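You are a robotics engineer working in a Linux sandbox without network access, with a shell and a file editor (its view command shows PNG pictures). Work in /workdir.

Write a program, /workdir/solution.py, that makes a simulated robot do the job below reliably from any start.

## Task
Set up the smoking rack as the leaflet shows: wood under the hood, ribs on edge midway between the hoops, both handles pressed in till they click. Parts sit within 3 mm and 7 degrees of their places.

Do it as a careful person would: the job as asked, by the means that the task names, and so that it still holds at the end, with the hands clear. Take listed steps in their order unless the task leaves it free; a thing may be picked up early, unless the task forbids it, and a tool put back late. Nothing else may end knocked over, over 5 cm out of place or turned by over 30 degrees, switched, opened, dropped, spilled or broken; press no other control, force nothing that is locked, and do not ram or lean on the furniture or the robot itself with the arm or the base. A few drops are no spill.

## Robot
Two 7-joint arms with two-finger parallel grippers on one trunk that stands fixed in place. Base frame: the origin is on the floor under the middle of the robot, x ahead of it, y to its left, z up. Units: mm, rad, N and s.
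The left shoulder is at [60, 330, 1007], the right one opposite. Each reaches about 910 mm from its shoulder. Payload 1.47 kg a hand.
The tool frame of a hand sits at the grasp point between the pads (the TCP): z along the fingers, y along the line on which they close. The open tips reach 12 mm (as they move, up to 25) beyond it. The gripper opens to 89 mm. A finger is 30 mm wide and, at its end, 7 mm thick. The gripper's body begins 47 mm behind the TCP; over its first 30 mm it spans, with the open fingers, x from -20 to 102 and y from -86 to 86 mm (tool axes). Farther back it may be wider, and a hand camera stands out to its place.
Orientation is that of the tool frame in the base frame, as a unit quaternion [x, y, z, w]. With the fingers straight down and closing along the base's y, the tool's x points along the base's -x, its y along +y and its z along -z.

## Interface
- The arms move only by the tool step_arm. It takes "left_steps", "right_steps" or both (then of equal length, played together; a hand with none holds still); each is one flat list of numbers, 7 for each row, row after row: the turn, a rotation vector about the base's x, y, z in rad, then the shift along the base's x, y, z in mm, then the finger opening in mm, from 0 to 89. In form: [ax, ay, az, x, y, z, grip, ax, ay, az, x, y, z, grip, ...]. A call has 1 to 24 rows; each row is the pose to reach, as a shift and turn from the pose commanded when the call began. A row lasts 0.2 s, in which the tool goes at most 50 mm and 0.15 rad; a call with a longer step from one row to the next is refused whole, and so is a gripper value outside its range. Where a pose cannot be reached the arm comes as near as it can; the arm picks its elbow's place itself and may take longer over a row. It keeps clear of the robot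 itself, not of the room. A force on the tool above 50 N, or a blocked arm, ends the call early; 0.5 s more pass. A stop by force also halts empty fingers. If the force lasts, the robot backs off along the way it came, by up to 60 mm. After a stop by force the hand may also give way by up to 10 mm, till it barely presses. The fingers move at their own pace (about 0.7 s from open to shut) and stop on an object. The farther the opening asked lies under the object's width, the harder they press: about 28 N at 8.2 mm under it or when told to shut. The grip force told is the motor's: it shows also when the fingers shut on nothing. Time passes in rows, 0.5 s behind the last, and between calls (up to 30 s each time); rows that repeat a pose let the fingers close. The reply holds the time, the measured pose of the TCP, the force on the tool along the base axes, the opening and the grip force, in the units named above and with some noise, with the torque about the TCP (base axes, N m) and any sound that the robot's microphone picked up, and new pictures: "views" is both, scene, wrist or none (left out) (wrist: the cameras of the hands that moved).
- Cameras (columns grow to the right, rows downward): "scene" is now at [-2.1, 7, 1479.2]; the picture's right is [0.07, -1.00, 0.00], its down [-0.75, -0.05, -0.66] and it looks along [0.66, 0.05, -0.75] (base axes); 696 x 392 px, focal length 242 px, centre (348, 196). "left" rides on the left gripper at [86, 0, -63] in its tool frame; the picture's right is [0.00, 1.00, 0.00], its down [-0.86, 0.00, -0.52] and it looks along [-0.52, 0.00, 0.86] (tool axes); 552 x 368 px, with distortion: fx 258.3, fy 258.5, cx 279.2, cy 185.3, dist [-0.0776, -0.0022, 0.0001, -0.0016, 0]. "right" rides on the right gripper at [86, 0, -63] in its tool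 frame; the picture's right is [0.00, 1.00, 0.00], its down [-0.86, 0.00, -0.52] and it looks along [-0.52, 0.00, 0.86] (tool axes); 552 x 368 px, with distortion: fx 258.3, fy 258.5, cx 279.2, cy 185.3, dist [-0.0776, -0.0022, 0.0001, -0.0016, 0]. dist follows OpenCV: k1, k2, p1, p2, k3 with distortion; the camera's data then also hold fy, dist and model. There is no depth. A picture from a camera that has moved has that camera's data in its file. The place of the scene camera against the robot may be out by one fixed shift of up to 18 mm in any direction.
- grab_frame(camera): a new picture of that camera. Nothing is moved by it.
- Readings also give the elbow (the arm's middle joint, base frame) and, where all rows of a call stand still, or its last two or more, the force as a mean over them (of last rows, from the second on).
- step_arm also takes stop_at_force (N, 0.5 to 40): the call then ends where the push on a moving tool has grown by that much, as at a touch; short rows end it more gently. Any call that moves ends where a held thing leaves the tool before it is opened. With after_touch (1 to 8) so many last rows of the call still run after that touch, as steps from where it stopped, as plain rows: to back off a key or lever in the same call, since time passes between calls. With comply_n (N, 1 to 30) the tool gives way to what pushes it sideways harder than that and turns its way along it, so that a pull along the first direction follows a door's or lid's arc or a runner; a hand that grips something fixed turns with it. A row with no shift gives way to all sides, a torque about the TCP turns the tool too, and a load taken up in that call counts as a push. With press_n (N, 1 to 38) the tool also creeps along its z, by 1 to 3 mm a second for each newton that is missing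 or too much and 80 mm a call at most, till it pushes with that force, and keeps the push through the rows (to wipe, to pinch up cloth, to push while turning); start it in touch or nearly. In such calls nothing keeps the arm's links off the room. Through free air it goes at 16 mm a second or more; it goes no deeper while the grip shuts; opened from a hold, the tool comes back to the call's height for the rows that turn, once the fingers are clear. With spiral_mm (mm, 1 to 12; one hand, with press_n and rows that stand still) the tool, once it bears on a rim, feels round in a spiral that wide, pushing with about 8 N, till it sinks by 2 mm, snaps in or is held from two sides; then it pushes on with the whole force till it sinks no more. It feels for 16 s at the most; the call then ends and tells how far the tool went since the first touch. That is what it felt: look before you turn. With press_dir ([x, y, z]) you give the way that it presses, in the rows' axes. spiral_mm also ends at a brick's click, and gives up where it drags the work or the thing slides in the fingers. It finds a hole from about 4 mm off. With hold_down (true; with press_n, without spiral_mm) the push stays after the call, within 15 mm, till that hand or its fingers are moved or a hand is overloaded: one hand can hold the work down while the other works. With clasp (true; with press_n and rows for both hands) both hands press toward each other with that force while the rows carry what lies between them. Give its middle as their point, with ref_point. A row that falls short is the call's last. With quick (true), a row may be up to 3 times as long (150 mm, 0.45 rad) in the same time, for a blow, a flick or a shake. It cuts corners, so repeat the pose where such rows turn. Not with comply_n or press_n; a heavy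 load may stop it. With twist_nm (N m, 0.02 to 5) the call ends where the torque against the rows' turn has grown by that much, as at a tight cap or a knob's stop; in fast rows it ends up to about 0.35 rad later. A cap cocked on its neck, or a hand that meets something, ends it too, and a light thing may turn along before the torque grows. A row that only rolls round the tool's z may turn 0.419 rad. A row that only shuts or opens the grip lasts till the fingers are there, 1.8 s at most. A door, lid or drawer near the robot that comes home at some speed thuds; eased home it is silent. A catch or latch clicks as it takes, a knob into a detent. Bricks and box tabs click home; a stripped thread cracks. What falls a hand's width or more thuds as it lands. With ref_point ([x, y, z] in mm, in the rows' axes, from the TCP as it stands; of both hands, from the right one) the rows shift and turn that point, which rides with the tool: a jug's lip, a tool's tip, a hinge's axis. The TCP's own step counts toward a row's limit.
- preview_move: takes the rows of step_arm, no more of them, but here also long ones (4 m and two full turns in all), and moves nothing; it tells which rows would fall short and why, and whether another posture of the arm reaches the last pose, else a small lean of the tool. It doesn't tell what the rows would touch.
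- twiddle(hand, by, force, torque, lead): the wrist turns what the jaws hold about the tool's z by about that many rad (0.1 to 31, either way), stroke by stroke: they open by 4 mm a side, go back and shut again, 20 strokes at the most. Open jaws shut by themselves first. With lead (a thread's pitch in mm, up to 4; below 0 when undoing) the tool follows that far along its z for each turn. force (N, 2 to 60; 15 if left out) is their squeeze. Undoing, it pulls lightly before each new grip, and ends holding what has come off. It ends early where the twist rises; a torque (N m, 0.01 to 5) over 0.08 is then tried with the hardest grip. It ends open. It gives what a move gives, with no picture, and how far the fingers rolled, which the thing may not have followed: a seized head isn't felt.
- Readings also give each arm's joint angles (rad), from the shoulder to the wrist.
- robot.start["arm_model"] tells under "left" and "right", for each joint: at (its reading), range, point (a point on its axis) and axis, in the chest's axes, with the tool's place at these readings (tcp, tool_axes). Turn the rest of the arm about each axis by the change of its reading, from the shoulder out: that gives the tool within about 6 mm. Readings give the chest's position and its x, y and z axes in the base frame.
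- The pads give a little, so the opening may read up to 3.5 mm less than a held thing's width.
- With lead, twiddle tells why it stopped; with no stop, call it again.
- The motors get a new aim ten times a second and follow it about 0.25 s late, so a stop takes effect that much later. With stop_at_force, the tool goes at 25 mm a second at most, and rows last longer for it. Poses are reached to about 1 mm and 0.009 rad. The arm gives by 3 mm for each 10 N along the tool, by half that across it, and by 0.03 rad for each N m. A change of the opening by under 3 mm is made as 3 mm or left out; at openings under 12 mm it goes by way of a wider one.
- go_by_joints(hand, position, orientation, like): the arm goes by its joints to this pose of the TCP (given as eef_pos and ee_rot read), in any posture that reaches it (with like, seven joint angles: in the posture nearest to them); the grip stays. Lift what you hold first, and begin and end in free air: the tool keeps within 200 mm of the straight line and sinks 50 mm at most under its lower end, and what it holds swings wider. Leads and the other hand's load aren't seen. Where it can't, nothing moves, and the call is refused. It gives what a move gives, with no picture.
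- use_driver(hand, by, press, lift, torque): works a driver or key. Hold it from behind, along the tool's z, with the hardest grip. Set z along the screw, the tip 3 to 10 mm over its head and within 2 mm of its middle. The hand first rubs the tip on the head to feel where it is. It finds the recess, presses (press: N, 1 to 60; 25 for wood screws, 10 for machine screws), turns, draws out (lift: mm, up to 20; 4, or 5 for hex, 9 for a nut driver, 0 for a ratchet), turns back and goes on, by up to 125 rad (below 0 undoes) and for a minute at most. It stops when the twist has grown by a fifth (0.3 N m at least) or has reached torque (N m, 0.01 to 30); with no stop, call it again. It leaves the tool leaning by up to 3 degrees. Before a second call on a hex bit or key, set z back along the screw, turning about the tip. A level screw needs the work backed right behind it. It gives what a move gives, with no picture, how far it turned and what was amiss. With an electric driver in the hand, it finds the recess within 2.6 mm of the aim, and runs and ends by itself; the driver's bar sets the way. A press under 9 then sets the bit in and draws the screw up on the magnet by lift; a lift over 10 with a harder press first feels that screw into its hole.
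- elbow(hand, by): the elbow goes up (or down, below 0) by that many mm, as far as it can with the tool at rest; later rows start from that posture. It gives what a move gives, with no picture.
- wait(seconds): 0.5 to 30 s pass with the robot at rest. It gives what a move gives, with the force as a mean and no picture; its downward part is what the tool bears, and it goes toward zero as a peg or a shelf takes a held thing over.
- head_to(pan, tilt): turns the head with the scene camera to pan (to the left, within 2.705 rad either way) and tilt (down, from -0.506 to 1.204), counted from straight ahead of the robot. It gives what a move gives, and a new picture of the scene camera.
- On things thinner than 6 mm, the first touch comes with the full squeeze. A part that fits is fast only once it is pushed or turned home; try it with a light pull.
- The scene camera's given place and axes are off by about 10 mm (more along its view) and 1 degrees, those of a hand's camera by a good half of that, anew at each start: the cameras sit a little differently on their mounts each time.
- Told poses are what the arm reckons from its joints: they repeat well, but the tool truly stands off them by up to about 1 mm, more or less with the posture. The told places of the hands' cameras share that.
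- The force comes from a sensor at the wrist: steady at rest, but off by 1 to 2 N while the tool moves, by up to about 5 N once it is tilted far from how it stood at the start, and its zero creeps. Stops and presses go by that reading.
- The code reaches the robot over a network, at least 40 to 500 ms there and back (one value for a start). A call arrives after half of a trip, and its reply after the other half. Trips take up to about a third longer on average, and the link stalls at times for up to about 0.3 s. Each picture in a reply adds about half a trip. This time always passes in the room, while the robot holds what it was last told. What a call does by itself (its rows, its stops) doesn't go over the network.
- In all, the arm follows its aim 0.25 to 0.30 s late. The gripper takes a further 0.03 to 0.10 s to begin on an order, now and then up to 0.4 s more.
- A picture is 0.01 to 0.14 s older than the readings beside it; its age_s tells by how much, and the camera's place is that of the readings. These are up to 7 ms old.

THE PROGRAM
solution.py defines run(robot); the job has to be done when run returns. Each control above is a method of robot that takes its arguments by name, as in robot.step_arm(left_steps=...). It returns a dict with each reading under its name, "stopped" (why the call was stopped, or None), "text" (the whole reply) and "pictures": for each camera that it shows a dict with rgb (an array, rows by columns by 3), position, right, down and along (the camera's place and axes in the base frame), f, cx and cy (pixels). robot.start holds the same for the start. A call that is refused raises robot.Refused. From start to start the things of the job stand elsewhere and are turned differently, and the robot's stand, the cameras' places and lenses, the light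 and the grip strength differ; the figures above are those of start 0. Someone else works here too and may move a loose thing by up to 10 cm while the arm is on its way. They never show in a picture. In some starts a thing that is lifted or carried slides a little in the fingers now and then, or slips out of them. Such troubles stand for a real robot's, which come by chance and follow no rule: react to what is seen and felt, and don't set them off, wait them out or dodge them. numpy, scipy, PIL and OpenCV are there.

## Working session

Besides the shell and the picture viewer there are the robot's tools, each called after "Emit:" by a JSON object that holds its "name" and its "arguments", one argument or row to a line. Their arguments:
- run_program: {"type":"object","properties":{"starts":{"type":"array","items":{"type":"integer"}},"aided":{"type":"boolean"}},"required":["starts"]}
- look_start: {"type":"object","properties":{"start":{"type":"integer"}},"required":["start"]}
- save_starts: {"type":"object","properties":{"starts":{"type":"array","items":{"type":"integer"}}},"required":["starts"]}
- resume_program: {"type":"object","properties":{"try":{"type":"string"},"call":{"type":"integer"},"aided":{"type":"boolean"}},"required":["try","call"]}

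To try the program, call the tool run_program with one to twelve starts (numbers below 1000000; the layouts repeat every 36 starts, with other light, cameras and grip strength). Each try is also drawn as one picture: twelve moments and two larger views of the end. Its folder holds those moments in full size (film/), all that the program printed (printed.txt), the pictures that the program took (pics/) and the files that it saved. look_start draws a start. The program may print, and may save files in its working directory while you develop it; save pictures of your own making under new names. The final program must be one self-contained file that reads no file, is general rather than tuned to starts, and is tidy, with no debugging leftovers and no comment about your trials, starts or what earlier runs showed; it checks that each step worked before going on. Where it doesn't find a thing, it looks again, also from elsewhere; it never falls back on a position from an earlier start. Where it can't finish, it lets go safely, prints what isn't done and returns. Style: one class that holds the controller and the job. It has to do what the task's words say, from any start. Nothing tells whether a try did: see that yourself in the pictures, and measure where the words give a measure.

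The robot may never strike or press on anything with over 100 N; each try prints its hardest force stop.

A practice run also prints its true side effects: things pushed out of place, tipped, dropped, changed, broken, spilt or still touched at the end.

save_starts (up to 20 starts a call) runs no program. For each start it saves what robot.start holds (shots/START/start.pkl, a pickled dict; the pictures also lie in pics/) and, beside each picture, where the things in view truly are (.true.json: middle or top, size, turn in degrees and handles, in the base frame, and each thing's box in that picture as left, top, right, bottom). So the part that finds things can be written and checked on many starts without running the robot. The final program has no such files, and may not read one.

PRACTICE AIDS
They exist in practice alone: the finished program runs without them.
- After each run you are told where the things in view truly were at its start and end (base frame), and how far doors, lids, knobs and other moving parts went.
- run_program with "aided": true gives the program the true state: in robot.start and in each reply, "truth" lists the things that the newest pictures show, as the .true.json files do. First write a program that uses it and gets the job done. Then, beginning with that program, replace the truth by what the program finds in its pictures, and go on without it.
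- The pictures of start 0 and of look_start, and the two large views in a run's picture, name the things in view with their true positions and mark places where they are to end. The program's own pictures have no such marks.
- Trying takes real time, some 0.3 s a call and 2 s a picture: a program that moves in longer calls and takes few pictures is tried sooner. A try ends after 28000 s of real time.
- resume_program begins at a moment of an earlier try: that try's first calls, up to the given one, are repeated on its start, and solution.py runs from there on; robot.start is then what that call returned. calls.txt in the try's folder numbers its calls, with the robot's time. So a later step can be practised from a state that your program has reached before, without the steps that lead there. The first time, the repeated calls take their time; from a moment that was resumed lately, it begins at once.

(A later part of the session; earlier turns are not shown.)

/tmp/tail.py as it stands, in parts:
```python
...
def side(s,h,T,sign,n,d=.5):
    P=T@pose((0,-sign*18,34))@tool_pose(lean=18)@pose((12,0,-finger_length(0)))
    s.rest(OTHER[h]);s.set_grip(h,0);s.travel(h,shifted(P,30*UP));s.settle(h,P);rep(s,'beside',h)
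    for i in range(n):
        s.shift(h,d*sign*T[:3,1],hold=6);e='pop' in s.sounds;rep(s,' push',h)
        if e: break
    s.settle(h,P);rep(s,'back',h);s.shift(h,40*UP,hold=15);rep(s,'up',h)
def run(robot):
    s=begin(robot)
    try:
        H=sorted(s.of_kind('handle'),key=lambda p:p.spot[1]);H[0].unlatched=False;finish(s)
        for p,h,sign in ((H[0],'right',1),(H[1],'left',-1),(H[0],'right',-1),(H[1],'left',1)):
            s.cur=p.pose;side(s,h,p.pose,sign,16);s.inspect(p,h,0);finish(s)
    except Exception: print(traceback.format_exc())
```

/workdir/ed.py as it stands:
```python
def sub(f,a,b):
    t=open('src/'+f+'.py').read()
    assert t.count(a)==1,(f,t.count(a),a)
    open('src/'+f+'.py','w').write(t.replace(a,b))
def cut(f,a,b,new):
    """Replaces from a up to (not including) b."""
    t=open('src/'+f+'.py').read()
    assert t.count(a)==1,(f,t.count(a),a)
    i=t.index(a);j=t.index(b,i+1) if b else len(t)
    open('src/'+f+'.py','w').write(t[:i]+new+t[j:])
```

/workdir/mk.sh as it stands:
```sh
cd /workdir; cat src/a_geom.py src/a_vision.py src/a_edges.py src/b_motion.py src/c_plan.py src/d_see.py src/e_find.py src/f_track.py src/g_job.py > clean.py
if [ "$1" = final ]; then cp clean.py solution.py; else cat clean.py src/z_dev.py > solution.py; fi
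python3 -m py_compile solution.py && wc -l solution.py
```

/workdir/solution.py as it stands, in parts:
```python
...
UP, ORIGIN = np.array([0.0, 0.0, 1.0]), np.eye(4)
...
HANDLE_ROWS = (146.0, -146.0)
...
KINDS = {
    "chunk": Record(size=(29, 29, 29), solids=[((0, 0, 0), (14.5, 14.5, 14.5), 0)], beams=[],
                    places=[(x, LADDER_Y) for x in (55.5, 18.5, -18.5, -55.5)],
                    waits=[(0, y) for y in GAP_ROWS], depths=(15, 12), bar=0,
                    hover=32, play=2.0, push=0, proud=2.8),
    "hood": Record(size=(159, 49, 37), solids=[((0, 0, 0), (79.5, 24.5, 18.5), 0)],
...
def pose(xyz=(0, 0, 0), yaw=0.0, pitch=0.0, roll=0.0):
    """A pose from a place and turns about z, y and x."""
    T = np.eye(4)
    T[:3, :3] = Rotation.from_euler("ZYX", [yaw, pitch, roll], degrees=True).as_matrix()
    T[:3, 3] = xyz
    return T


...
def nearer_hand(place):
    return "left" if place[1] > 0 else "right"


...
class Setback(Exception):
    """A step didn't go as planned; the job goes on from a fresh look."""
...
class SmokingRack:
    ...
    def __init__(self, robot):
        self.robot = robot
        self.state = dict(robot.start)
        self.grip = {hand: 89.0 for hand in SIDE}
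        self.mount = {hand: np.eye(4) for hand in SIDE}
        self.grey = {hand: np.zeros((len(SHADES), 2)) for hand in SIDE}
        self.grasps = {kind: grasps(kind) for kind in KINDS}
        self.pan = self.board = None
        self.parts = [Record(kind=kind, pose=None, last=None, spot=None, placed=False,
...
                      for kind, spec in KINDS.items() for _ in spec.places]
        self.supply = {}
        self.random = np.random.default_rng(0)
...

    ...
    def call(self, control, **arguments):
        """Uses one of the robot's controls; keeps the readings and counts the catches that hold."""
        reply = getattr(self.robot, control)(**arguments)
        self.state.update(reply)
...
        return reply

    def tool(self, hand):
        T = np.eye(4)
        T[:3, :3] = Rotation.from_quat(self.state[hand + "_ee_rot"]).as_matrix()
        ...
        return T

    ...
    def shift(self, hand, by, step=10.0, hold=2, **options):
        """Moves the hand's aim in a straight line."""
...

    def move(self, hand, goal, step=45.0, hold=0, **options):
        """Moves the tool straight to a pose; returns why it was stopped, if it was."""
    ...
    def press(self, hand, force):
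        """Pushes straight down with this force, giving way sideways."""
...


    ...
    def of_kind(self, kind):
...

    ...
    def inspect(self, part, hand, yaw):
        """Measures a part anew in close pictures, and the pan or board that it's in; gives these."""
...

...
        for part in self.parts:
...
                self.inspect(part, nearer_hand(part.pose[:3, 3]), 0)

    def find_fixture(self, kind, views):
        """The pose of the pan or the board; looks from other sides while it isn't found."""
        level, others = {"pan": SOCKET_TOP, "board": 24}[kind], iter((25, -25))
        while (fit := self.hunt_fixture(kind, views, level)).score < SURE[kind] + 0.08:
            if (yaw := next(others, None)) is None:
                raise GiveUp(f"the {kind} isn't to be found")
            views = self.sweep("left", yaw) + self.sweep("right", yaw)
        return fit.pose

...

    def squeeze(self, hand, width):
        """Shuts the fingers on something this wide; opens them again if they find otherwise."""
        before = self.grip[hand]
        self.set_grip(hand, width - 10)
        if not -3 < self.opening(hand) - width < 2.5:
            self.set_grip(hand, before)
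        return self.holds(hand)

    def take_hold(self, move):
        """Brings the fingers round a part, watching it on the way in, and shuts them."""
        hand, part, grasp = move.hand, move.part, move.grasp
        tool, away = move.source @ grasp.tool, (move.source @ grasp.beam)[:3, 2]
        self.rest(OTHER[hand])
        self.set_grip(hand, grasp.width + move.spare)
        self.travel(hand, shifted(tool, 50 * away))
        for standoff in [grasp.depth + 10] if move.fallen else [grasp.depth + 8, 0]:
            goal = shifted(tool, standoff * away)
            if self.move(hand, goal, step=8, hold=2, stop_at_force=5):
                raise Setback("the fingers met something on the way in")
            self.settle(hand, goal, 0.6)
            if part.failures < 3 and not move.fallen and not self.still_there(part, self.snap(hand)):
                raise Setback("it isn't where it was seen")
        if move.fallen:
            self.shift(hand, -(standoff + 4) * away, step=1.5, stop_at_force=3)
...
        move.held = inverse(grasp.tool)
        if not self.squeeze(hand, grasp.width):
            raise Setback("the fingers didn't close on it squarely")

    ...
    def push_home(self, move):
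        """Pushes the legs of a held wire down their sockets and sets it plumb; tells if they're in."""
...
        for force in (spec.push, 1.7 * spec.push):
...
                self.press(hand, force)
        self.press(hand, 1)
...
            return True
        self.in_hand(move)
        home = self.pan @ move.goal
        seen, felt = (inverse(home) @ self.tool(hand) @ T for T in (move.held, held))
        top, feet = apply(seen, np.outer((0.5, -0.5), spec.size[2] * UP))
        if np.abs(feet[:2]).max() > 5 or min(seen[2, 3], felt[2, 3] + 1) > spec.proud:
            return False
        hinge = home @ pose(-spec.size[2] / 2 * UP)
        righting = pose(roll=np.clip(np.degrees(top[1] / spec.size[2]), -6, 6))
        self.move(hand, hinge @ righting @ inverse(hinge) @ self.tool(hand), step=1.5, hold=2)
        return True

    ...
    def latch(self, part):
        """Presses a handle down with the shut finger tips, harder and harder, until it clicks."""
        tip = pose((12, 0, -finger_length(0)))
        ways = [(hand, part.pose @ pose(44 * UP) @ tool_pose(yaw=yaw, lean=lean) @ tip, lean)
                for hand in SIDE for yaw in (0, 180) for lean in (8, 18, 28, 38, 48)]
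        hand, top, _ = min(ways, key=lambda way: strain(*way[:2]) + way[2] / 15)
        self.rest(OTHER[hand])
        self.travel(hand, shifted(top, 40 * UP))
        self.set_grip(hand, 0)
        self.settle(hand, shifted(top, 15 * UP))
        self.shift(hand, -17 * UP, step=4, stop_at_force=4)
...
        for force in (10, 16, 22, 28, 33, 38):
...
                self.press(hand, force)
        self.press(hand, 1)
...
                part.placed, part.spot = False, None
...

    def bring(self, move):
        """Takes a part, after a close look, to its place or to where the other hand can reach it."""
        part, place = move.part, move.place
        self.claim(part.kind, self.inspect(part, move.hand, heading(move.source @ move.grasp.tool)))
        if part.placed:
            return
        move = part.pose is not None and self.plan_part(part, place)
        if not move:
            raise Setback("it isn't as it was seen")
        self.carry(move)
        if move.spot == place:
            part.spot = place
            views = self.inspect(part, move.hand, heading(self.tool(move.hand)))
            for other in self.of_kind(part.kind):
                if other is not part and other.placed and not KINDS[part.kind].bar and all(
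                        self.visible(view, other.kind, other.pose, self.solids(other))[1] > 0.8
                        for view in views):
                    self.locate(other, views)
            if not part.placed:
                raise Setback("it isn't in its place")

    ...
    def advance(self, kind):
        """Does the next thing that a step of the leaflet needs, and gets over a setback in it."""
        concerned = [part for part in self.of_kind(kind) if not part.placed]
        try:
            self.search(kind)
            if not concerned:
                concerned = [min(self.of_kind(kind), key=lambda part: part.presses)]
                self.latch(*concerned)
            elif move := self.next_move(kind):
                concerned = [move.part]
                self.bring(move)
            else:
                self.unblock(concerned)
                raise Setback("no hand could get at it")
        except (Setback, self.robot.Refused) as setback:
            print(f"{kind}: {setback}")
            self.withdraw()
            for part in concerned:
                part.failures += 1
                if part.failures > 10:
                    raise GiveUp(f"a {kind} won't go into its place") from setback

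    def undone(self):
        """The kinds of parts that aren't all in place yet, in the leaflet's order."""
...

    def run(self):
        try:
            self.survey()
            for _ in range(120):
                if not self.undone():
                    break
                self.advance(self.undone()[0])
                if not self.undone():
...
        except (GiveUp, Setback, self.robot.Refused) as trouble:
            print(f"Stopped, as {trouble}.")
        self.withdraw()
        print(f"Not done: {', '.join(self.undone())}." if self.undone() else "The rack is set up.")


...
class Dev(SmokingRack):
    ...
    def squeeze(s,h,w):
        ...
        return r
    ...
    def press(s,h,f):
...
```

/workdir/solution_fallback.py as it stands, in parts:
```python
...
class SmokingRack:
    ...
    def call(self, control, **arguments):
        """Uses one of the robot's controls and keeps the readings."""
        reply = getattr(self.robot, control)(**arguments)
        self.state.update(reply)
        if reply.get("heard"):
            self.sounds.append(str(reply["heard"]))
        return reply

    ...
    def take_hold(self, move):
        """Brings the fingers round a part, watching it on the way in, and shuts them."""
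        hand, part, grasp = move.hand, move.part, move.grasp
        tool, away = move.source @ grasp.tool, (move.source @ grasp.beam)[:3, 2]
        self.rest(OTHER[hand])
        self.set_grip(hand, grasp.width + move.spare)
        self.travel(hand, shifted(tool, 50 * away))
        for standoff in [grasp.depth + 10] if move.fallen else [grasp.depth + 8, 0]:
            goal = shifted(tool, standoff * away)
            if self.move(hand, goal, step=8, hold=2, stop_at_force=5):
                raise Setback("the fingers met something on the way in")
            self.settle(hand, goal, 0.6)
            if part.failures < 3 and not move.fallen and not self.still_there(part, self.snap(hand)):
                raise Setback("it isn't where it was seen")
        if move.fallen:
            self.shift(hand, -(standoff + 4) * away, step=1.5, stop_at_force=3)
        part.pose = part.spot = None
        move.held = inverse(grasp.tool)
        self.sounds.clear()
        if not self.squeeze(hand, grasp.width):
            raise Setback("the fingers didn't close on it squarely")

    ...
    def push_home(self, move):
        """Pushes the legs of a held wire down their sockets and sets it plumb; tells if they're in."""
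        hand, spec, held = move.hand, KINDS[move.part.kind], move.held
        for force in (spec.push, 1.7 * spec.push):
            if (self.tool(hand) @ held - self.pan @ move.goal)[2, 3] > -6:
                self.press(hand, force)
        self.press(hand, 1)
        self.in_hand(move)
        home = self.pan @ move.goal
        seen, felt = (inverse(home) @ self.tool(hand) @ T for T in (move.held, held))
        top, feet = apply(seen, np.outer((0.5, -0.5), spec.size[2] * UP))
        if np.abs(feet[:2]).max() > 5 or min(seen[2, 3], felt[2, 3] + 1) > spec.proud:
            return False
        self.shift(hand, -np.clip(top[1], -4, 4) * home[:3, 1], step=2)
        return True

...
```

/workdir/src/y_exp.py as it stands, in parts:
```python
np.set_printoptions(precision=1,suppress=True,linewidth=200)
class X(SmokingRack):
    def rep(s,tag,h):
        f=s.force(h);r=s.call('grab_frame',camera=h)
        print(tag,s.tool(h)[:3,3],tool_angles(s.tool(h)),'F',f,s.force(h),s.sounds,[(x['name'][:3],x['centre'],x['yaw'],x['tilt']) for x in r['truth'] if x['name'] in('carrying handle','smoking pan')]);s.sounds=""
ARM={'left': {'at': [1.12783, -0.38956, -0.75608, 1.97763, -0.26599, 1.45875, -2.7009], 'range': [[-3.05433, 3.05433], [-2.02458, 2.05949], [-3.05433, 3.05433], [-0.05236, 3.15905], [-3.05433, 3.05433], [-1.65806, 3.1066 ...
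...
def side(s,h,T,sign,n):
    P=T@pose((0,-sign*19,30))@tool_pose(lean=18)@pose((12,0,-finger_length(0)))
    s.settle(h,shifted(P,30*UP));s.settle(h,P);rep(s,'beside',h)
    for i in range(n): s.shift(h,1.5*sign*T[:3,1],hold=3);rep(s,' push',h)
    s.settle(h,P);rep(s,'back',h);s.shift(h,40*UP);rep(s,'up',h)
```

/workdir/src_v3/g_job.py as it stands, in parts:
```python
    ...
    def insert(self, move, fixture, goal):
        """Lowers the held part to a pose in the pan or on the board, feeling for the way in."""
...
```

```bash
cd /workdir && cat runs/030*/printed.txt; grep -v "REFUSED\|still\[" runs/030*/notes.txt | cut -c1-190
```

```text
 claim[92] handle ['[ 0.4  0.8 -0.1] y0 t1/0', '[-0.9 -0.1  0.7] y0 t0/0']
 claim[92] hoop ['[-1.   1.2 -0.3] y0 t2/1', '[-0.8  0.   0.2] y0 t1/1', '[ 0.3  0.7 -0.5] y0 t0/1', '[-1.1  0.5  0.3] y-0 t1/1', '[-0.7  0.4  0.9] y0 t2/1']
 claim[92] rib ['[-0.6  1.2  0.6] y0 t0/0', '[-0.3  0.7  0.4] y-0 t0/0', '[-0.8 -0.1  0.8] y-0 t0/0', '[-0.3  0.5  1.6] y0 t0/0']
 claim[92] hood ['[-0.1 -0.4 -0.4] y0 t0/0']
 claim[92] chunk [None, None, None, None]
survey [-0.4  0.1  0.2] y0 t0/0 [array([ 6.2,  0.9,  3.5, -0.1,  0.3, -0.2]), array([ 3.2, -1.1, 13.2, -0.4,  0.6,  0. ])]
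  press[100] 10 [708.2 207.9 859.9] [-1.3 -0.3 10.2] 
  press[101] 16 [708.4 208.5 859.5] [-0.4 -0.4 15.7] 
  press[102] 22 [709.3 207.4 858.7] [-0.2 -0.8 20.9] 
   [103] press press snap None
  press[103] 28 [708.9 209.  857.1] [ 0.1 -0.2 26.8] 
  press[104] 1 [703.5 209.3 857.3] [ 0.4 -0.6  0.8] 
UNDONE []
!! beside [  4.1 -17.9  60.6] F [ 0.2 -0.4  0.1] snap ([704.0, -83.0, 789.0], 0) [[701.0, 63.0]]
!!  push [  4.2 -17.   60.4] F [ 0.2 -0.6  0.1]  ([704.0, -83.0, 789.0], 0) [[701.0, 63.0]]
!!  push [  4.2 -17.   60.4] F [ 0.2 -0.8  0.3]  ([704.0, -83.0, 789.0], 0) [[701.0, 63.0]]
!!  push [  4.1 -16.   60.7] F [-0.1 -0.5  0.2]  ([704.0, -83.0, 789.0], 0) [[701.0, 63.0]]
!!  push [  4.1 -16.   60.7] F [-0.1 -0.7  0.1]  ([704.0, -83.0, 789.0], 0) [[701.0, 63.0]]
!!  push [  4.2 -15.1  60.5] F [-0.3 -0.6  0.2]  ([704.0, -83.0, 789.0], 0) [[701.0, 63.0]]
!!  push [  4.2 -15.1  60.5] F [-0.1 -0.7  0.2]  ([704.0, -83.0, 789.0], 0) [[701.0, 63.0]]
!!  push [  4.1 -14.4  60.6] F [ 0.1 -1.4  0.5]  ([704.0, -83.0, 789.0], 0) [[701.0, 63.0]]
!!  push [  4.1 -14.4  60.5] F [ 0.2 -1.9  0.6]  ([704.0, -83.0, 789.0], 0) [[701.0, 63.0]]
   [130] shift side pop None
!!  push [  4.2 -13.3  60.5] F [ 0.2 -0.3  0.2] pop ([704.0, -79.0, 789.0], 5) [[701.0, 63.0]]
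!! back [  4.8 -18.1  60.1] F [ 0.3 -0.7  0.2]  ([704.0, -79.0, 789.0], 5) [[701.0, 63.0]]
!! up [  3.8 -18.  100.2] F [-0.1 -0.4  0.1]  ([704.0, -79.0, 789.0], 5) [[701.0, 63.0]]
  refit[141] inspect pan 0.77 0.4 [ 0.   0.9 -0.3  0.1] [-0.4  1.  -0.1] y0 t0/0
  locate[141] 2 handle 0.55 1.8 0.96 [-0.1  0.6 -0.4] y0 t5/5 [ 0.2  3.6 -0.1] 
  refit[149] inspect pan 0.78 0.4 [-0.   0.  -0.1  0. ] [-0.4  1.  -0.1] y0 t0/0
  locate[149] 2 handle 0.56 1.8 0.96 [-0.3  0.6 -0.1] y0 t5/5 [0.  3.6 0.2] 
 PICK[153] handle right NEAR [  2.8 -18.1  -5. ] depth 24 cost 0.1 [703.7 -78.4 788.9] -> (0, -146.0)
  press[163] 10 [699.4 -74.8 836.1] [-2.8 -1.8 11. ] 
   [164] press press snap None
  press[164] 17.0 [699.6 -78.  835.5] [ 0.4 -3.  17.1] 
  press[165] 1 [699.4 -80.7 835.6] [ 2.1 -2.3  1.8] 
  inhand[177] handle2 [ 0.  -0.   0.8  1.8  0.4 -0. ] err [-0.2 -0.2 -0. ] y0 t3/0 nominal [ 0.1 -1.4 -0.8] y0 t4/0 sc 0.51 0.53 rel [ 0.  -1.3  0.3] 3s
  refit[187] inspect pan 0.75 0.4 [-0.2  0.2  0.  -0.1] [-0.7  1.2 -0.1] y0 t0/0
  locate[187] 2 handle 0.60 1.8 0.94 [-0.5  1.4 -0.2] y0 t1/0 [0.2 0.2 0.1] 
UNDONE []
!! beside [ 3.9 18.1 61.3] F [ 0.3 -0.3 -0.1] snap ([698.0, 209.0, 789.0], 0) [[701.0, 63.0]]
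!!  push [ 4.  17.3 61.4] F [ 0.3 -0.1  0. ]  ([698.0, 209.0, 789.0], 0) [[701.0, 63.0]]
!!  push [ 4.  17.3 61.4] F [ 0.4 -0.2 -0.1]  ([698.0, 209.0, 789.0], 0) [[701.0, 63.0]]
!!  push [ 4.  16.3 61.4] F [ 0.4 -0.1  0. ]  ([698.0, 209.0, 789.0], 0) [[701.0, 63.0]]
!!  push [ 4.  16.3 61.4] F [ 0.2 -0.2  0. ]  ([698.0, 209.0, 789.0], 0) [[701.0, 63.0]]
!!  push [ 3.6 15.  61.2] F [ 0.3 -0.1 -0.1]  ([698.0, 209.0, 789.0], 0) [[701.0, 63.0]]
!!  push [ 3.6 15.1 61.2] F [ 0.2 -0.1 -0.1]  ([698.0, 209.0, 789.0], 0) [[701.0, 63.0]]
!!  push [ 3.8 14.3 61.2] F [0.3 0.  0. ]  ([698.0, 209.0, 789.0], 0) [[701.0, 63.0]]
!!  push [ 3.8 14.4 61.2] F [ 0.3  0.2 -0.1]  ([698.0, 209.0, 789.0], 0) [[701.0, 63.0]]
!!  push [ 3.7 13.2 61.2] F [0.2 0.3 0.1]  ([698.0, 209.0, 789.0], 0) [[701.0, 63.0]]
!!  push [ 3.7 13.2 61.2] F [0.1 0.3 0. ]  ([698.0, 209.0, 789.0], 0) [[701.0, 63.0]]
   [221] shift side pop None
!!  push [ 3.6 11.9 61.1] F [0.  0.5 0.3] pop ([698.0, 206.0, 789.0], 5) [[701.0, 63.0]]
   [224] move settle snap None
!! back [ 3.3 18.2 61.4] F [ 0.2 -0.2  0.1] snap ([698.0, 209.0, 789.0], 0) [[701.0, 63.0]]
!! up [  3.6  18.6 101.1] F [ 0.  -0.2  0.1]  ([698.0, 209.0, 789.0], 0) [[701.0, 63.0]]
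  refit[232] inspect pan 0.68 0.4 [-0.  -1.1 -0.1 -0.1] [-0.7  0.1 -0.2] y0 t0/0
  locate[232] 2 handle 0.58 1.8 0.96 [-0.5 -0.5 -0.2] y0 t1/0 [-0.1 -0.5 -0.2] 
UNDONE []
!! beside [ 3.  17.8 61. ] F [ 0.4 -0.4 -0.2]  ([704.0, -83.0, 789.0], 0) [[701.0, 63.0]]
!!  push [ 3.  17.  60.9] F [ 0.3 -0.4 -0.2]  ([704.0, -83.0, 789.0], 0) [[701.0, 63.0]]
!!  push [ 3.  17.  60.9] F [ 0.4 -0.4  0. ]  ([704.0, -83.0, 789.0], 0) [[701.0, 63.0]]
!!  push [ 3.3 16.  61.1] F [ 0.4 -0.4 -0.3]  ([704.0, -83.0, 789.0], 0) [[701.0, 63.0]]
!!  push [ 3.2 15.9 61.1] F [ 0.4 -0.3 -0.2]  ([704.0, -83.0, 789.0], 0) [[701.0, 63.0]]
!!  push [ 2.9 15.3 61.1] F [ 0.   0.4 -0.1]  ([704.0, -83.0, 789.0], 0) [[701.0, 63.0]]
!!  push [ 2.9 15.2 61.1] F [-0.2  0.9 -0.7]  ([704.0, -83.0, 789.0], 0) [[701.0, 63.0]]
   [258] shift side pop None
!!  push [ 2.9 14.3 61. ] F [ 0.2 -0.6 -0.2] pop ([704.0, -86.0, 789.0], 5) [[701.0, 63.0]]
!! back [ 3.9 18.  60.9] F [ 0.3 -0.5 -0.2]  ([704.0, -86.0, 789.0], 5) [[701.0, 63.0]]
!! up [  3.   17.6 101.1] F [ 0.3 -0.5  0.3]  ([704.0, -86.0, 789.0], 5) [[701.0, 63.0]]
  refit[268] inspect pan 0.78 0.4 [0.2 1.  0.  0.1] [-0.5  1.1 -0.1] y0 t0/0
  locate[268] 2 handle 0.59 1.8 0.93 [-0.3  0.7 -0.6] y0 t5/5 [ 0.1 -3.3 -0.3] 
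  refit[276] inspect pan 0.74 0.4 [-0.1 -0.1  0.  -0. ] [-0.6  1.  -0.1] y0 t0/0
  locate[276] 2 handle 0.57 1.8 0.94 [-0.5  0.7 -0.4] y0 t5/5 [ 0.1 -3.3 -0.2] 
 PICK[280] handle right NEAR [ -0.3 -17.9   5.4] depth 24 cost 0.1 [703.5 -85.3 788.6] -> (0, -146.0)
  press[292] 10 [699.7 -89.6 835.7] [-1.  -0.3  9.6] 
  press[293] 17.0 [699.6 -89.6 835.4] [-1.2 -1.2 17.9] 
  press[294] 1 [699.1 -89.3 835.5] [ 2.9 -0.2  2. ] 
  inhand[305] handle2 [-0.1 -0.   0.7  0.2  0.2  0. ] err [ 0.3  0.9 -0.2] y0 t5/5 nominal [ 0.5  0.9 -0.9] y-0 t5/5 sc 0.51 0.51 rel [-0.2 -3.1  0.1] 2s
  refit[315] inspect pan 0.78 0.4 [-0.5 -0.3 -0.2 -0.1] [-0.1  0.7 -0.4] y0 t0/0
  locate[315] 2 handle 0.62 1.8 0.94 [-0.7  0.9 -0.7] y0 t0/0 [-0.4  0.2 -0.2] 
UNDONE []
!! beside [  4.  -17.3  60.2] F [-0.4 -0.2  0. ]  ([698.0, 209.0, 789.0], 0) [[700.0, 63.0]]
!!  push [  4.2 -17.3  60.3] F [-0.4 -0.3 -0.1]  ([698.0, 209.0, 789.0], 0) [[700.0, 63.0]]
!!  push [  4.  -16.6  60.3] F [-0.5 -0.3 -0.2]  ([698.0, 209.0, 789.0], 0) [[700.0, 63.0]]
!!  push [  4.  -16.6  60.4] F [-0.4 -0.2 -0.1]  ([698.0, 209.0, 789.0], 0) [[700.0, 63.0]]
!!  push [  4.2 -15.4  60.6] F [-0.2 -0.7  0.5]  ([698.0, 209.0, 789.0], 0) [[700.0, 63.0]]
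!!  push [  4.2 -15.4  60.6] F [-0.1 -0.7  0.6]  ([698.0, 209.0, 789.0], 0) [[700.0, 63.0]]
!!  push [  4.3 -14.9  60.7] F [-0.7 -1.5  0.4]  ([698.0, 209.0, 789.0], 0) [[700.0, 63.0]]
   [341] shift side pop None
!!  push [  4.4 -14.   60.1] F [-0.5 -0.2  0. ] pop ([698.0, 212.0, 789.0], 5) [[700.0, 63.0]]
!! back [  4.  -18.   60.7] F [-0.3 -0.2  0. ]  ([698.0, 212.0, 789.0], 5) [[700.0, 63.0]]
!! up [  4.5 -18.  100.5] F [-0.3 -0.1 -0.1]  ([698.0, 212.0, 789.0], 5) [[700.0, 63.0]]
  refit[352] inspect pan 0.68 0.4 [ 0.1 -0.9  0.3 -0.1] [ 0.1 -0.2 -0.1] y0 t0/0
  locate[352] 2 handle 0.59 1.8 0.95 [-0.7 -0.1  0.3] y0 t5/5 [-0.1  3.1  0.2] 
  refit[360] inspect pan 0.69 0.4 [-0.1  0.1  0.1 -0. ] [-0.  -0.1  0. ] y0 t0/0
  locate[360] 2 handle 0.60 1.8 0.94 [-1.1  0.   0.4] y0 t5/5 [-0.4  3.2  0.1] 
 PICK[364] handle left NEAR [  2.6 -18.8  -4.8] depth 24 cost 0.1 [696.9 212.  789.4] -> (0, 146.0)
  press[376] 10 [691.8 215.5 836.1] [-1.8 -0.4  9.3] 
  press[377] 17.0 [691.8 215.6 835.9] [-1.3  0.  16.2] 
  press[378] 1 [690.7 215.6 836.8] [ 2.1 -0.2  2.3] 
  refit[379] in_hand pan 0.73 0.1 [-0.1 -0.6 -0.2  0. ] [-0.1 -0.7 -0.2] y0 t0/0
  inhand[388] handle2 [ 0.8 -0.   0.4 -0.6  0.6 -0. ] err [-0.3 -0.1 -1.1] y0 t5/5 nominal [-0.7  0.3 -1.5] y0 t5/5 sc 0.61 0.62 rel [-0.5  3.7  0.9] 2s
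  refit[397] inspect pan 0.70 0.4 [0.1 0.5 0.  0.1] [-0.  -0.2 -0.1] y0 t0/0
  locate[397] 2 handle 0.58 1.9 0.97 [-1.2 -0.6  0.1] y0 t1/0 [-0.4 -0.3  1.1] 
UNDONE []
```

```bash
cd /workdir && cat > /tmp/p.py <<'E'
import sys;sys.path.insert(0,'/workdir')
from ed import *
sub('b_motion','''failures=0,
                             unlatched=kind == "handle")''','''
                             failures=0, presses=0)''')
sub('b_motion','placed=False, \n','placed=False,\n')
sub('b_motion','self.sounds = ""','self.catches = 0')
sub('b_motion','''        self.sounds += str(reply.get("heard") or "")
''','''        heard = str(reply.get("heard"))
        self.catches += heard.count("snap") - heard.count("pop")
''')
sub('b_motion',"Uses one of the robot's controls and keeps the readings.","Uses one of the robot's controls; keeps the readings and counts the catches that hold.")
cut('g_job','    def listen(self, part):','    def squeeze(','')
sub('g_job','''        part.pose = part.spot = None
''','''        part.pose, part.spot, part.presses = None, None, 0
''')
sub('g_job','''        hand, spec, held = move.hand, KINDS[move.part.kind], move.held
        for force in (spec.push, 1.7 * spec.push):
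            if (self.tool(hand) @ held - self.pan @ move.goal)[2, 3] > -6:
                self.press(hand, force)
        self.press(hand, 1)
''','''        hand, spec, held, before = move.hand, KINDS[move.part.kind], move.held, self.catches
        for force in (spec.push, 1.7 * spec.push):
            if self.catches <= before and (self.tool(hand) @ held - self.pan @ move.goal)[2, 3] > -6:
                self.press(hand, force)
        self.press(hand, 1)
        if self.catches > before:
            move.part.presses = 1
            return True
''')
cut('g_job','        for force in (10, 16, 22, 28, 33, 38):','    def bring(','''        before = self.catches
        for force in (10, 16, 22, 28, 33, 38):
            if self.catches <= before:
                self.press(hand, force)
        self.press(hand, 1)
        self.shift(hand, 40 * UP, hold=5)
        part.presses += 1
        if self.catches <= before:
            self.review("handle")
            if part.presses > 2:
                part.placed, part.spot = False, None
            raise Setback("it didn't click home")

''')
sub('g_job','''        self.sounds = ""
''','')
sub('g_job','[part for part in self.of_kind(kind) if part.unlatched][:1]','[min(self.of_kind(kind), key=lambda part: part.presses)]')
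sub('g_job','''        self.listen(concerned[0])
''','')
sub('g_job','''        return [kind for kind in KINDS
                if any(part.unlatched or not part.placed for part in self.of_kind(kind))]''','''        return [kind for kind in KINDS if not all(part.placed for part in self.of_kind(kind))
                or kind == "handle" and self.catches < len(HANDLE_ROWS)]''')
sub('g_job','''                    for part in self.of_kind("hood") + self.of_kind("rib") + self.of_kind("handle"):
                        self.inspect(part, nearer_hand(part.pose[:3, 3]), 0)
''','''                    self.review("hood", "rib", "handle")
''')
sub('f_track','''    def find_fixture(self''','''    def review(self, *kinds):
        """Checks that the parts of these kinds are still in their places."""
        for part in self.parts:
            if part.kind in kinds and part.placed:
                self.inspect(part, nearer_hand(part.pose[:3, 3]), 0)

    def find_fixture(self''')
E
python3 /tmp/p.py; grep -n "pressed\|clicked\|sounds\|unlatched" src/[a-g]*.py; sh mk.sh; sed 's/class X(SmokingRack)/class X(Dev)/; s/s.sounds=""/0/; s/s\.sounds/s.catches/g' src/y_exp.py >> solution.py; sed "s/H\[0\].unlatched=False/H[0].presses=s.catches=1/; s/e='pop' in s.sounds/e=s.catches<2/; s/d=.5/d=1./; s/sign,16/sign,9/; s/rep(s,' push',h)/0/" /tmp/tail.py >> solution.py; python3 -m py_compile solution.py
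```

```text
1951 solution.py
```

Emit:
{"name": "resume_program", "arguments": {
  "try": "025_start119",
  "call": 818,
  "aided": true
}}

```text
start 119: the program ran to its end; ended at 1454 s after 122 calls; force stops 0; side effects: none; picture: runs/031_start119/film.png
truly, at the start (base frame, mm): smoking pan middle [708.0, 61.0, 749.0], turned -88.0 degrees; hickory chunk middle [562.0, -183.0, 764.0], turned -94.0 degrees; hickory chunk middle [537.0, -231.0, 754.0], turned -86.0 degrees; hickory chunk middle [691.0, -403.0, 759.0], turned 70.0 degrees; hickory chunk middle [830.0, -308.0, 754.0], turned 168.0 degrees; smoke hood middle [581.0, 353.0, 768.0], turned 4.0 degrees; wire hoop middle [709.0, 258.0, 775.0], turned -86.0 degrees; wire hoop middle [706.0, 294.0, 775.0], turned -86.0 degrees; wire hoop middle [704.0, 330.0, 775.0], turned -86.0 degrees; wire hoop middle [701.0, 366.0, 775.0], turned -86.0 degrees; wire hoop middle [699.0, 402.0, 775.0], turned -86.0 degrees; rib portion middle [709.0, -158.0, 779.0], turned -84.0 degrees; rib portion middle [713.0, -220.0, 779.0], turned -86.0 degrees; rib portion middle [718.0, -281.0, 779.0], turned -88.0 degrees; rib portion middle [722.0, -343.0, 779.0], turned -90.0 degrees; carrying handle middle [696.0, 444.0, 794.0], turned -86.0 degrees
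truly, at the end (base frame, mm): smoking pan middle [701.0, 63.0, 749.0], turned -89.0 degrees; smoke hood middle [699.0, 167.0, 763.0], turned 91.0 degrees; wire hoop middle [701.0, 81.0, 770.0], turned -89.0 degrees; wire hoop middle [704.0, -51.0, 770.0], turned -89.0 degrees; wire hoop middle [703.0, -6.0, 770.0], turned -89.0 degrees; wire hoop middle [702.0, 38.0, 770.0], turned -89.0 degrees; wire hoop middle [700.0, 125.0, 770.0], turned -89.0 degrees; rib portion middle [703.0, -29.0, 774.0], turned -89.0 degrees; rib portion middle [702.0, 15.0, 774.0], turned -89.0 degrees; rib portion middle [700.0, 60.0, 774.0], turned -89.0 degrees; rib portion middle [701.0, 103.0, 774.0], turned -88.0 degrees; carrying handle middle [698.0, 209.0, 789.0], turned -89.0 degrees; carrying handle middle [704.0, -80.0, 789.0], turned -89.0 degrees; rib board middle [676.0, -253.0, 745.0], turned -86.0 degrees; hoop board middle [655.0, 368.0, 752.0], turned -86.0 degrees; smoking leaflet middle [955.0, 83.0, 873.0], turned -91.0 degrees
```

```bash
cd /workdir && cat runs/031*/printed.txt; grep -v "REFUSED\|still\[\|refit" runs/031*/notes.txt | cut -c1-170 | tail -n +7
```

```text
  press[102] 10 [707.9 209.6 860.1] [-0.1 -0.4 10.1] 
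  press[103] 16 [708.6 208.8 859.5] [-0.7 -0.7 16.1] 
   [104] press press snap None
  press[104] 22 [707.6 210.7 858.1] [-2.9  0.7 22.2] 
  press[105] 1 [703.4 210.4 858.3] [-0.2 -0.6  0.8] 
UNDONE []
!! beside [  4.2 -17.9  60.4] F [ 0.2 -0.4  0. ] 2 ([704.0, -83.0, 789.0], 0) [[701.0, 63.0]]
   [118] shift side pop None
!! back [  3.2 -17.8  60.9] F [ 0.3 -0.4  0.2] 1 ([704.0, -80.0, 789.0], 5) [[701.0, 63.0]]
!! Traceback (most recent call last):
  File "solution.py", line 2005, in run
    s.cur=p.pose;side(s,h,p.pose,sign,9);s.inspect(p,h,0);finish(s)
                 ~~~~^^^^^^^^^^^^^^^^^^^
  File "solution.py", line 1999, in side
    s.settle(h,P);rep(s,'back',h);s.shift(h,40*UP,hold=1.);rep(s,'up',h)
                                  ~~~~~~~^^^^^^^^^^^^^^^^^
  File "solution.py", line 690, in shift
    shares = [*np.arange(1, count + 1) / count, *[1] * hold]
                                                 ~~~~^~~~~~
TypeError: can't multiply sequence by non-int of type 'float'
```

```bash
cd /workdir && sed -i 's/hold=1\.)/hold=15)/' solution.py && python3 -m py_compile solution.py
```

```text
(no output)
```

Emit:
{"name": "resume_program", "arguments": {
  "try": "025_start119",
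  "call": 818,
  "aided": true
}}

```text
start 119: the program ran to its end; ended at 1778 s after 341 calls; force stops 0; side effects: none; picture: runs/032_start119/film.png
truly, at the start (base frame, mm): smoking pan middle [708.0, 61.0, 749.0], turned -88.0 degrees; hickory chunk middle [562.0, -183.0, 764.0], turned -94.0 degrees; hickory chunk middle [537.0, -231.0, 754.0], turned -86.0 degrees; hickory chunk middle [691.0, -403.0, 759.0], turned 70.0 degrees; hickory chunk middle [830.0, -308.0, 754.0], turned 168.0 degrees; smoke hood middle [581.0, 353.0, 768.0], turned 4.0 degrees; wire hoop middle [709.0, 258.0, 775.0], turned -86.0 degrees; wire hoop middle [706.0, 294.0, 775.0], turned -86.0 degrees; wire hoop middle [704.0, 330.0, 775.0], turned -86.0 degrees; wire hoop middle [701.0, 366.0, 775.0], turned -86.0 degrees; wire hoop middle [699.0, 402.0, 775.0], turned -86.0 degrees; rib portion middle [709.0, -158.0, 779.0], turned -84.0 degrees; rib portion middle [713.0, -220.0, 779.0], turned -86.0 degrees; rib portion middle [718.0, -281.0, 779.0], turned -88.0 degrees; rib portion middle [722.0, -343.0, 779.0], turned -90.0 degrees; carrying handle middle [696.0, 444.0, 794.0], turned -86.0 degrees
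truly, at the end (base frame, mm): smoking pan middle [700.0, 63.0, 749.0], turned -89.0 degrees; smoke hood middle [699.0, 167.0, 763.0], turned 91.0 degrees; wire hoop middle [700.0, 81.0, 770.0], turned -89.0 degrees; wire hoop middle [703.0, -51.0, 770.0], turned -89.0 degrees; wire hoop middle [702.0, -7.0, 770.0], turned -89.0 degrees; wire hoop middle [701.0, 37.0, 770.0], turned -89.0 degrees; wire hoop middle [699.0, 125.0, 770.0], turned -89.0 degrees; rib portion middle [703.0, -30.0, 774.0], turned -89.0 degrees; rib portion middle [701.0, 15.0, 774.0], turned -89.0 degrees; rib portion middle [700.0, 60.0, 774.0], turned -89.0 degrees; rib portion middle [700.0, 103.0, 774.0], turned -88.0 degrees; carrying handle middle [698.0, 209.0, 789.0], turned -89.0 degrees; carrying handle middle [704.0, -83.0, 789.0], turned -89.0 degrees; hoop board middle [655.0, 368.0, 752.0], turned -86.0 degrees; smoking leaflet middle [955.0, 83.0, 873.0], turned -91.0 degrees; rib board middle [676.0, -253.0, 745.0], turned -86.0 degrees
```

```bash
cd /workdir && cat runs/032*/printed.txt; grep -v "REFUSED\|still\[\|refit" runs/032*/notes.txt | cut -c1-130 | tail -n +7
```

```text
  press[79] 10 [707.4 208.1 860.1] [-0.3 -0.4  9.3] 
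  press[80] 16 [707.5 208.3 859.7] [-0.4 -0.5 15.1] 
   [81] press press snap None
  press[81] 22 [706.6 209.1 858.3] [ 0.1  0.6 20.2] 
  press[82] 1 [703.6 209.3 858.4] [ 0.6 -0.4  0.7] 
UNDONE []
!! beside [  3.9 -18.6  60.6] F [ 0.  -0.8  0.3] 2 ([704.0, -83.0, 789.0], 0) [[701.0, 63.0]]
   [96] shift side pop None
!! back [  3.3 -18.7  61.1] F [-0.1 -0.7  0.3] 1 ([704.0, -79.0, 789.0], 5) [[701.0, 63.0]]
!! up [  2.3 -19.5 100.2] F [ 0.2 -0.5  0.2] 1 ([704.0, -79.0, 789.0], 5) [[701.0, 63.0]]
  locate[106] 2 handle 0.56 1.8 0.96 [-0.3  0.5  0.1] y0 t5/5 [0.2 3.4 0. ] 
  locate[114] 2 handle 0.55 1.8 0.96 [-0.2  0.5 -0.1] y0 t5/5 [ 0.   3.5 -0.1] 
 PICK[118] handle right NEAR [  2.8 -18.2  -5.1] depth 24 cost 0.1 [703.8 -78.5 788.9] -> (0, -146.0)
  press[128] 10 [699.6 -74.5 836.3] [-1.6 -1.4  9.3] 
  press[129] 17.0 [699.6 -74.5 836.2] [-2.1 -2.  16.5] 
  press[130] 1 [699.1 -75.4 836.4] [ 2.7 -0.1  1.9] 
  inhand[142] handle2 [-0.2 -0.   0.2  0.1  0.2 -0. ] err [-0.7  0.7  0.1] y0 t5/5 nominal [-0.4  0.6 -0.1] y0 t5/5 sc 0.54 0.54 r
  locate[152] 2 handle 0.60 1.8 0.93 [-0.8  1.2 -0.1] y0 t0/0 [-0.3 -0.   1. ] 
  press[164] 10 [709.2 -81.  861.7] [-0.3 -0.6  9.7] 
  press[165] 16 [709.2 -79.3 861.2] [-1.5 -0.6 15.7] 
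   [166] press press snap None
  press[166] 22 [708.1 -81.5 860.3] [ 0.2 -1.2 21. ] 
  press[167] 1 [703.9 -82.1 860.7] [0.6 0.  1.3] 
UNDONE []
!! beside [ 4.8 18.2 60.1] F [ 0.1 -0.4  0. ] 2 ([698.0, 209.0, 789.0], 0) [[701.0, 63.0]]
   [182] shift side pop None
   [184] move settle snap None
!! back [ 4.1 18.4 59.9] F [ 0.2 -0.2  0.1] 2 ([698.0, 209.0, 789.0], 0) [[701.0, 63.0]]
!! up [ 4.2 17.6 99.7] F [ 0.3 -0.4  0. ] 2 ([698.0, 209.0, 789.0], 0) [[701.0, 63.0]]
  locate[192] 2 handle 0.57 1.8 0.97 [-0.5 -0.9  0.1] y0 t1/0 [-0.2 -0.7 -0. ] 
UNDONE []
!! beside [ 4.3 18.2 61.5] F [ 0.5 -0.8  0. ] 2 ([704.0, -83.0, 789.0], 0) [[701.0, 63.0]]
   [209] shift side pop None
!! back [ 4.1 17.6 60.8] F [ 0.3 -0.5  0. ] 1 ([704.0, -86.0, 789.0], 5) [[701.0, 63.0]]
!! up [  3.6  17.7 100.9] F [ 0.2 -0.8 -0.1] 1 ([704.0, -86.0, 789.0], 5) [[701.0, 63.0]]
  locate[219] 2 handle 0.57 1.8 0.93 [-0.2  0.5  0.1] y0 t5/5 [ 0.1 -3.4 -0. ] 
  locate[227] 2 handle 0.58 1.8 0.93 [-0.5  0.1 -0.3] y0 t5/5 [-0.  -3.6 -0.3] 
 PICK[231] handle right NEAR [ -0.3 -17.9   5. ] depth 24 cost 0.1 [703.5 -85.9 788.7] -> (0, -146.0)
  press[243] 10 [700.1 -89.4 836.3] [-2.9 -1.  10.3] 
   [244] press press snap None
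  press[244] 17.0 [700.  -86.3 835.8] [-0.8  1.  16. ] 
  press[245] 1 [699.5 -86.4 835.9] [4.  1.8 1.3] 
  locate[252] 2 handle 0.59 1.8 0.93 [-0.8  0.5  0.1] y0 t0/0 [0.1 0.  0.1] 
UNDONE []
!! beside [  4.  -18.5  60.9] F [-0.1 -0.2 -0.1] 2 ([698.0, 208.0, 789.0], 0) [[701.0, 63.0]]
   [270] shift side pop None
!! back [  3.9 -17.9  59.6] F [-0.2  0.1 -0.2] 1 ([698.0, 212.0, 789.0], 5) [[701.0, 63.0]]
!! up [  3.9 -17.7 100.2] F [-0.1  0.1  0. ] 1 ([698.0, 212.0, 789.0], 5) [[701.0, 63.0]]
  locate[280] 2 handle 0.60 1.8 0.93 [-0.6 -0.4  0.3] y0 t5/5 [-0.2  3.2  0. ] 
  locate[288] 2 handle 0.60 1.8 0.96 [-0.7 -0.5  0.4] y0 t5/5 [-0.2  3.1  0.1] 
 PICK[292] handle left NEAR [  2.6 -18.5  -4.9] depth 24 cost 0.1 [697.3 211.5 789.4] -> (0, 146.0)
  press[305] 10 [693.  214.7 836.3] [-0.9  0.1  9.3] 
  press[306] 17.0 [692.9 215.  836. ] [-1.9 -0.2 17.3] 
  press[307] 1 [692.3 215.4 836. ] [ 2.3 -0.3  1.9] 
  inhand[317] handle2 [ 0.3 -0.   0.  -0.   0.9  0. ] err [-0.7 -0.6 -0.2] y0 t5/5 nominal [-0.3 -0.6 -0.2] y0 t5/5 sc 0.61 0.62 r
  locate[327] 2 handle 0.59 1.9 0.97 [-1.3 -1.1  0.5] y0 t1/0 [-0.5 -0.3  1.2] 
  press[337] 10 [706.8 207.  860.2] [-0.8 -0.1  9.5] 
  press[338] 16 [707.4 206.2 859.8] [-2.5  0.2 16.3] 
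   [339] press press snap None
  press[339] 22 [706.3 207.4 858.4] [-3.1  1.4 20.7] 
  press[340] 1 [702.2 208.  858.3] [-0.7  0.   0.6] 
UNDONE []
```

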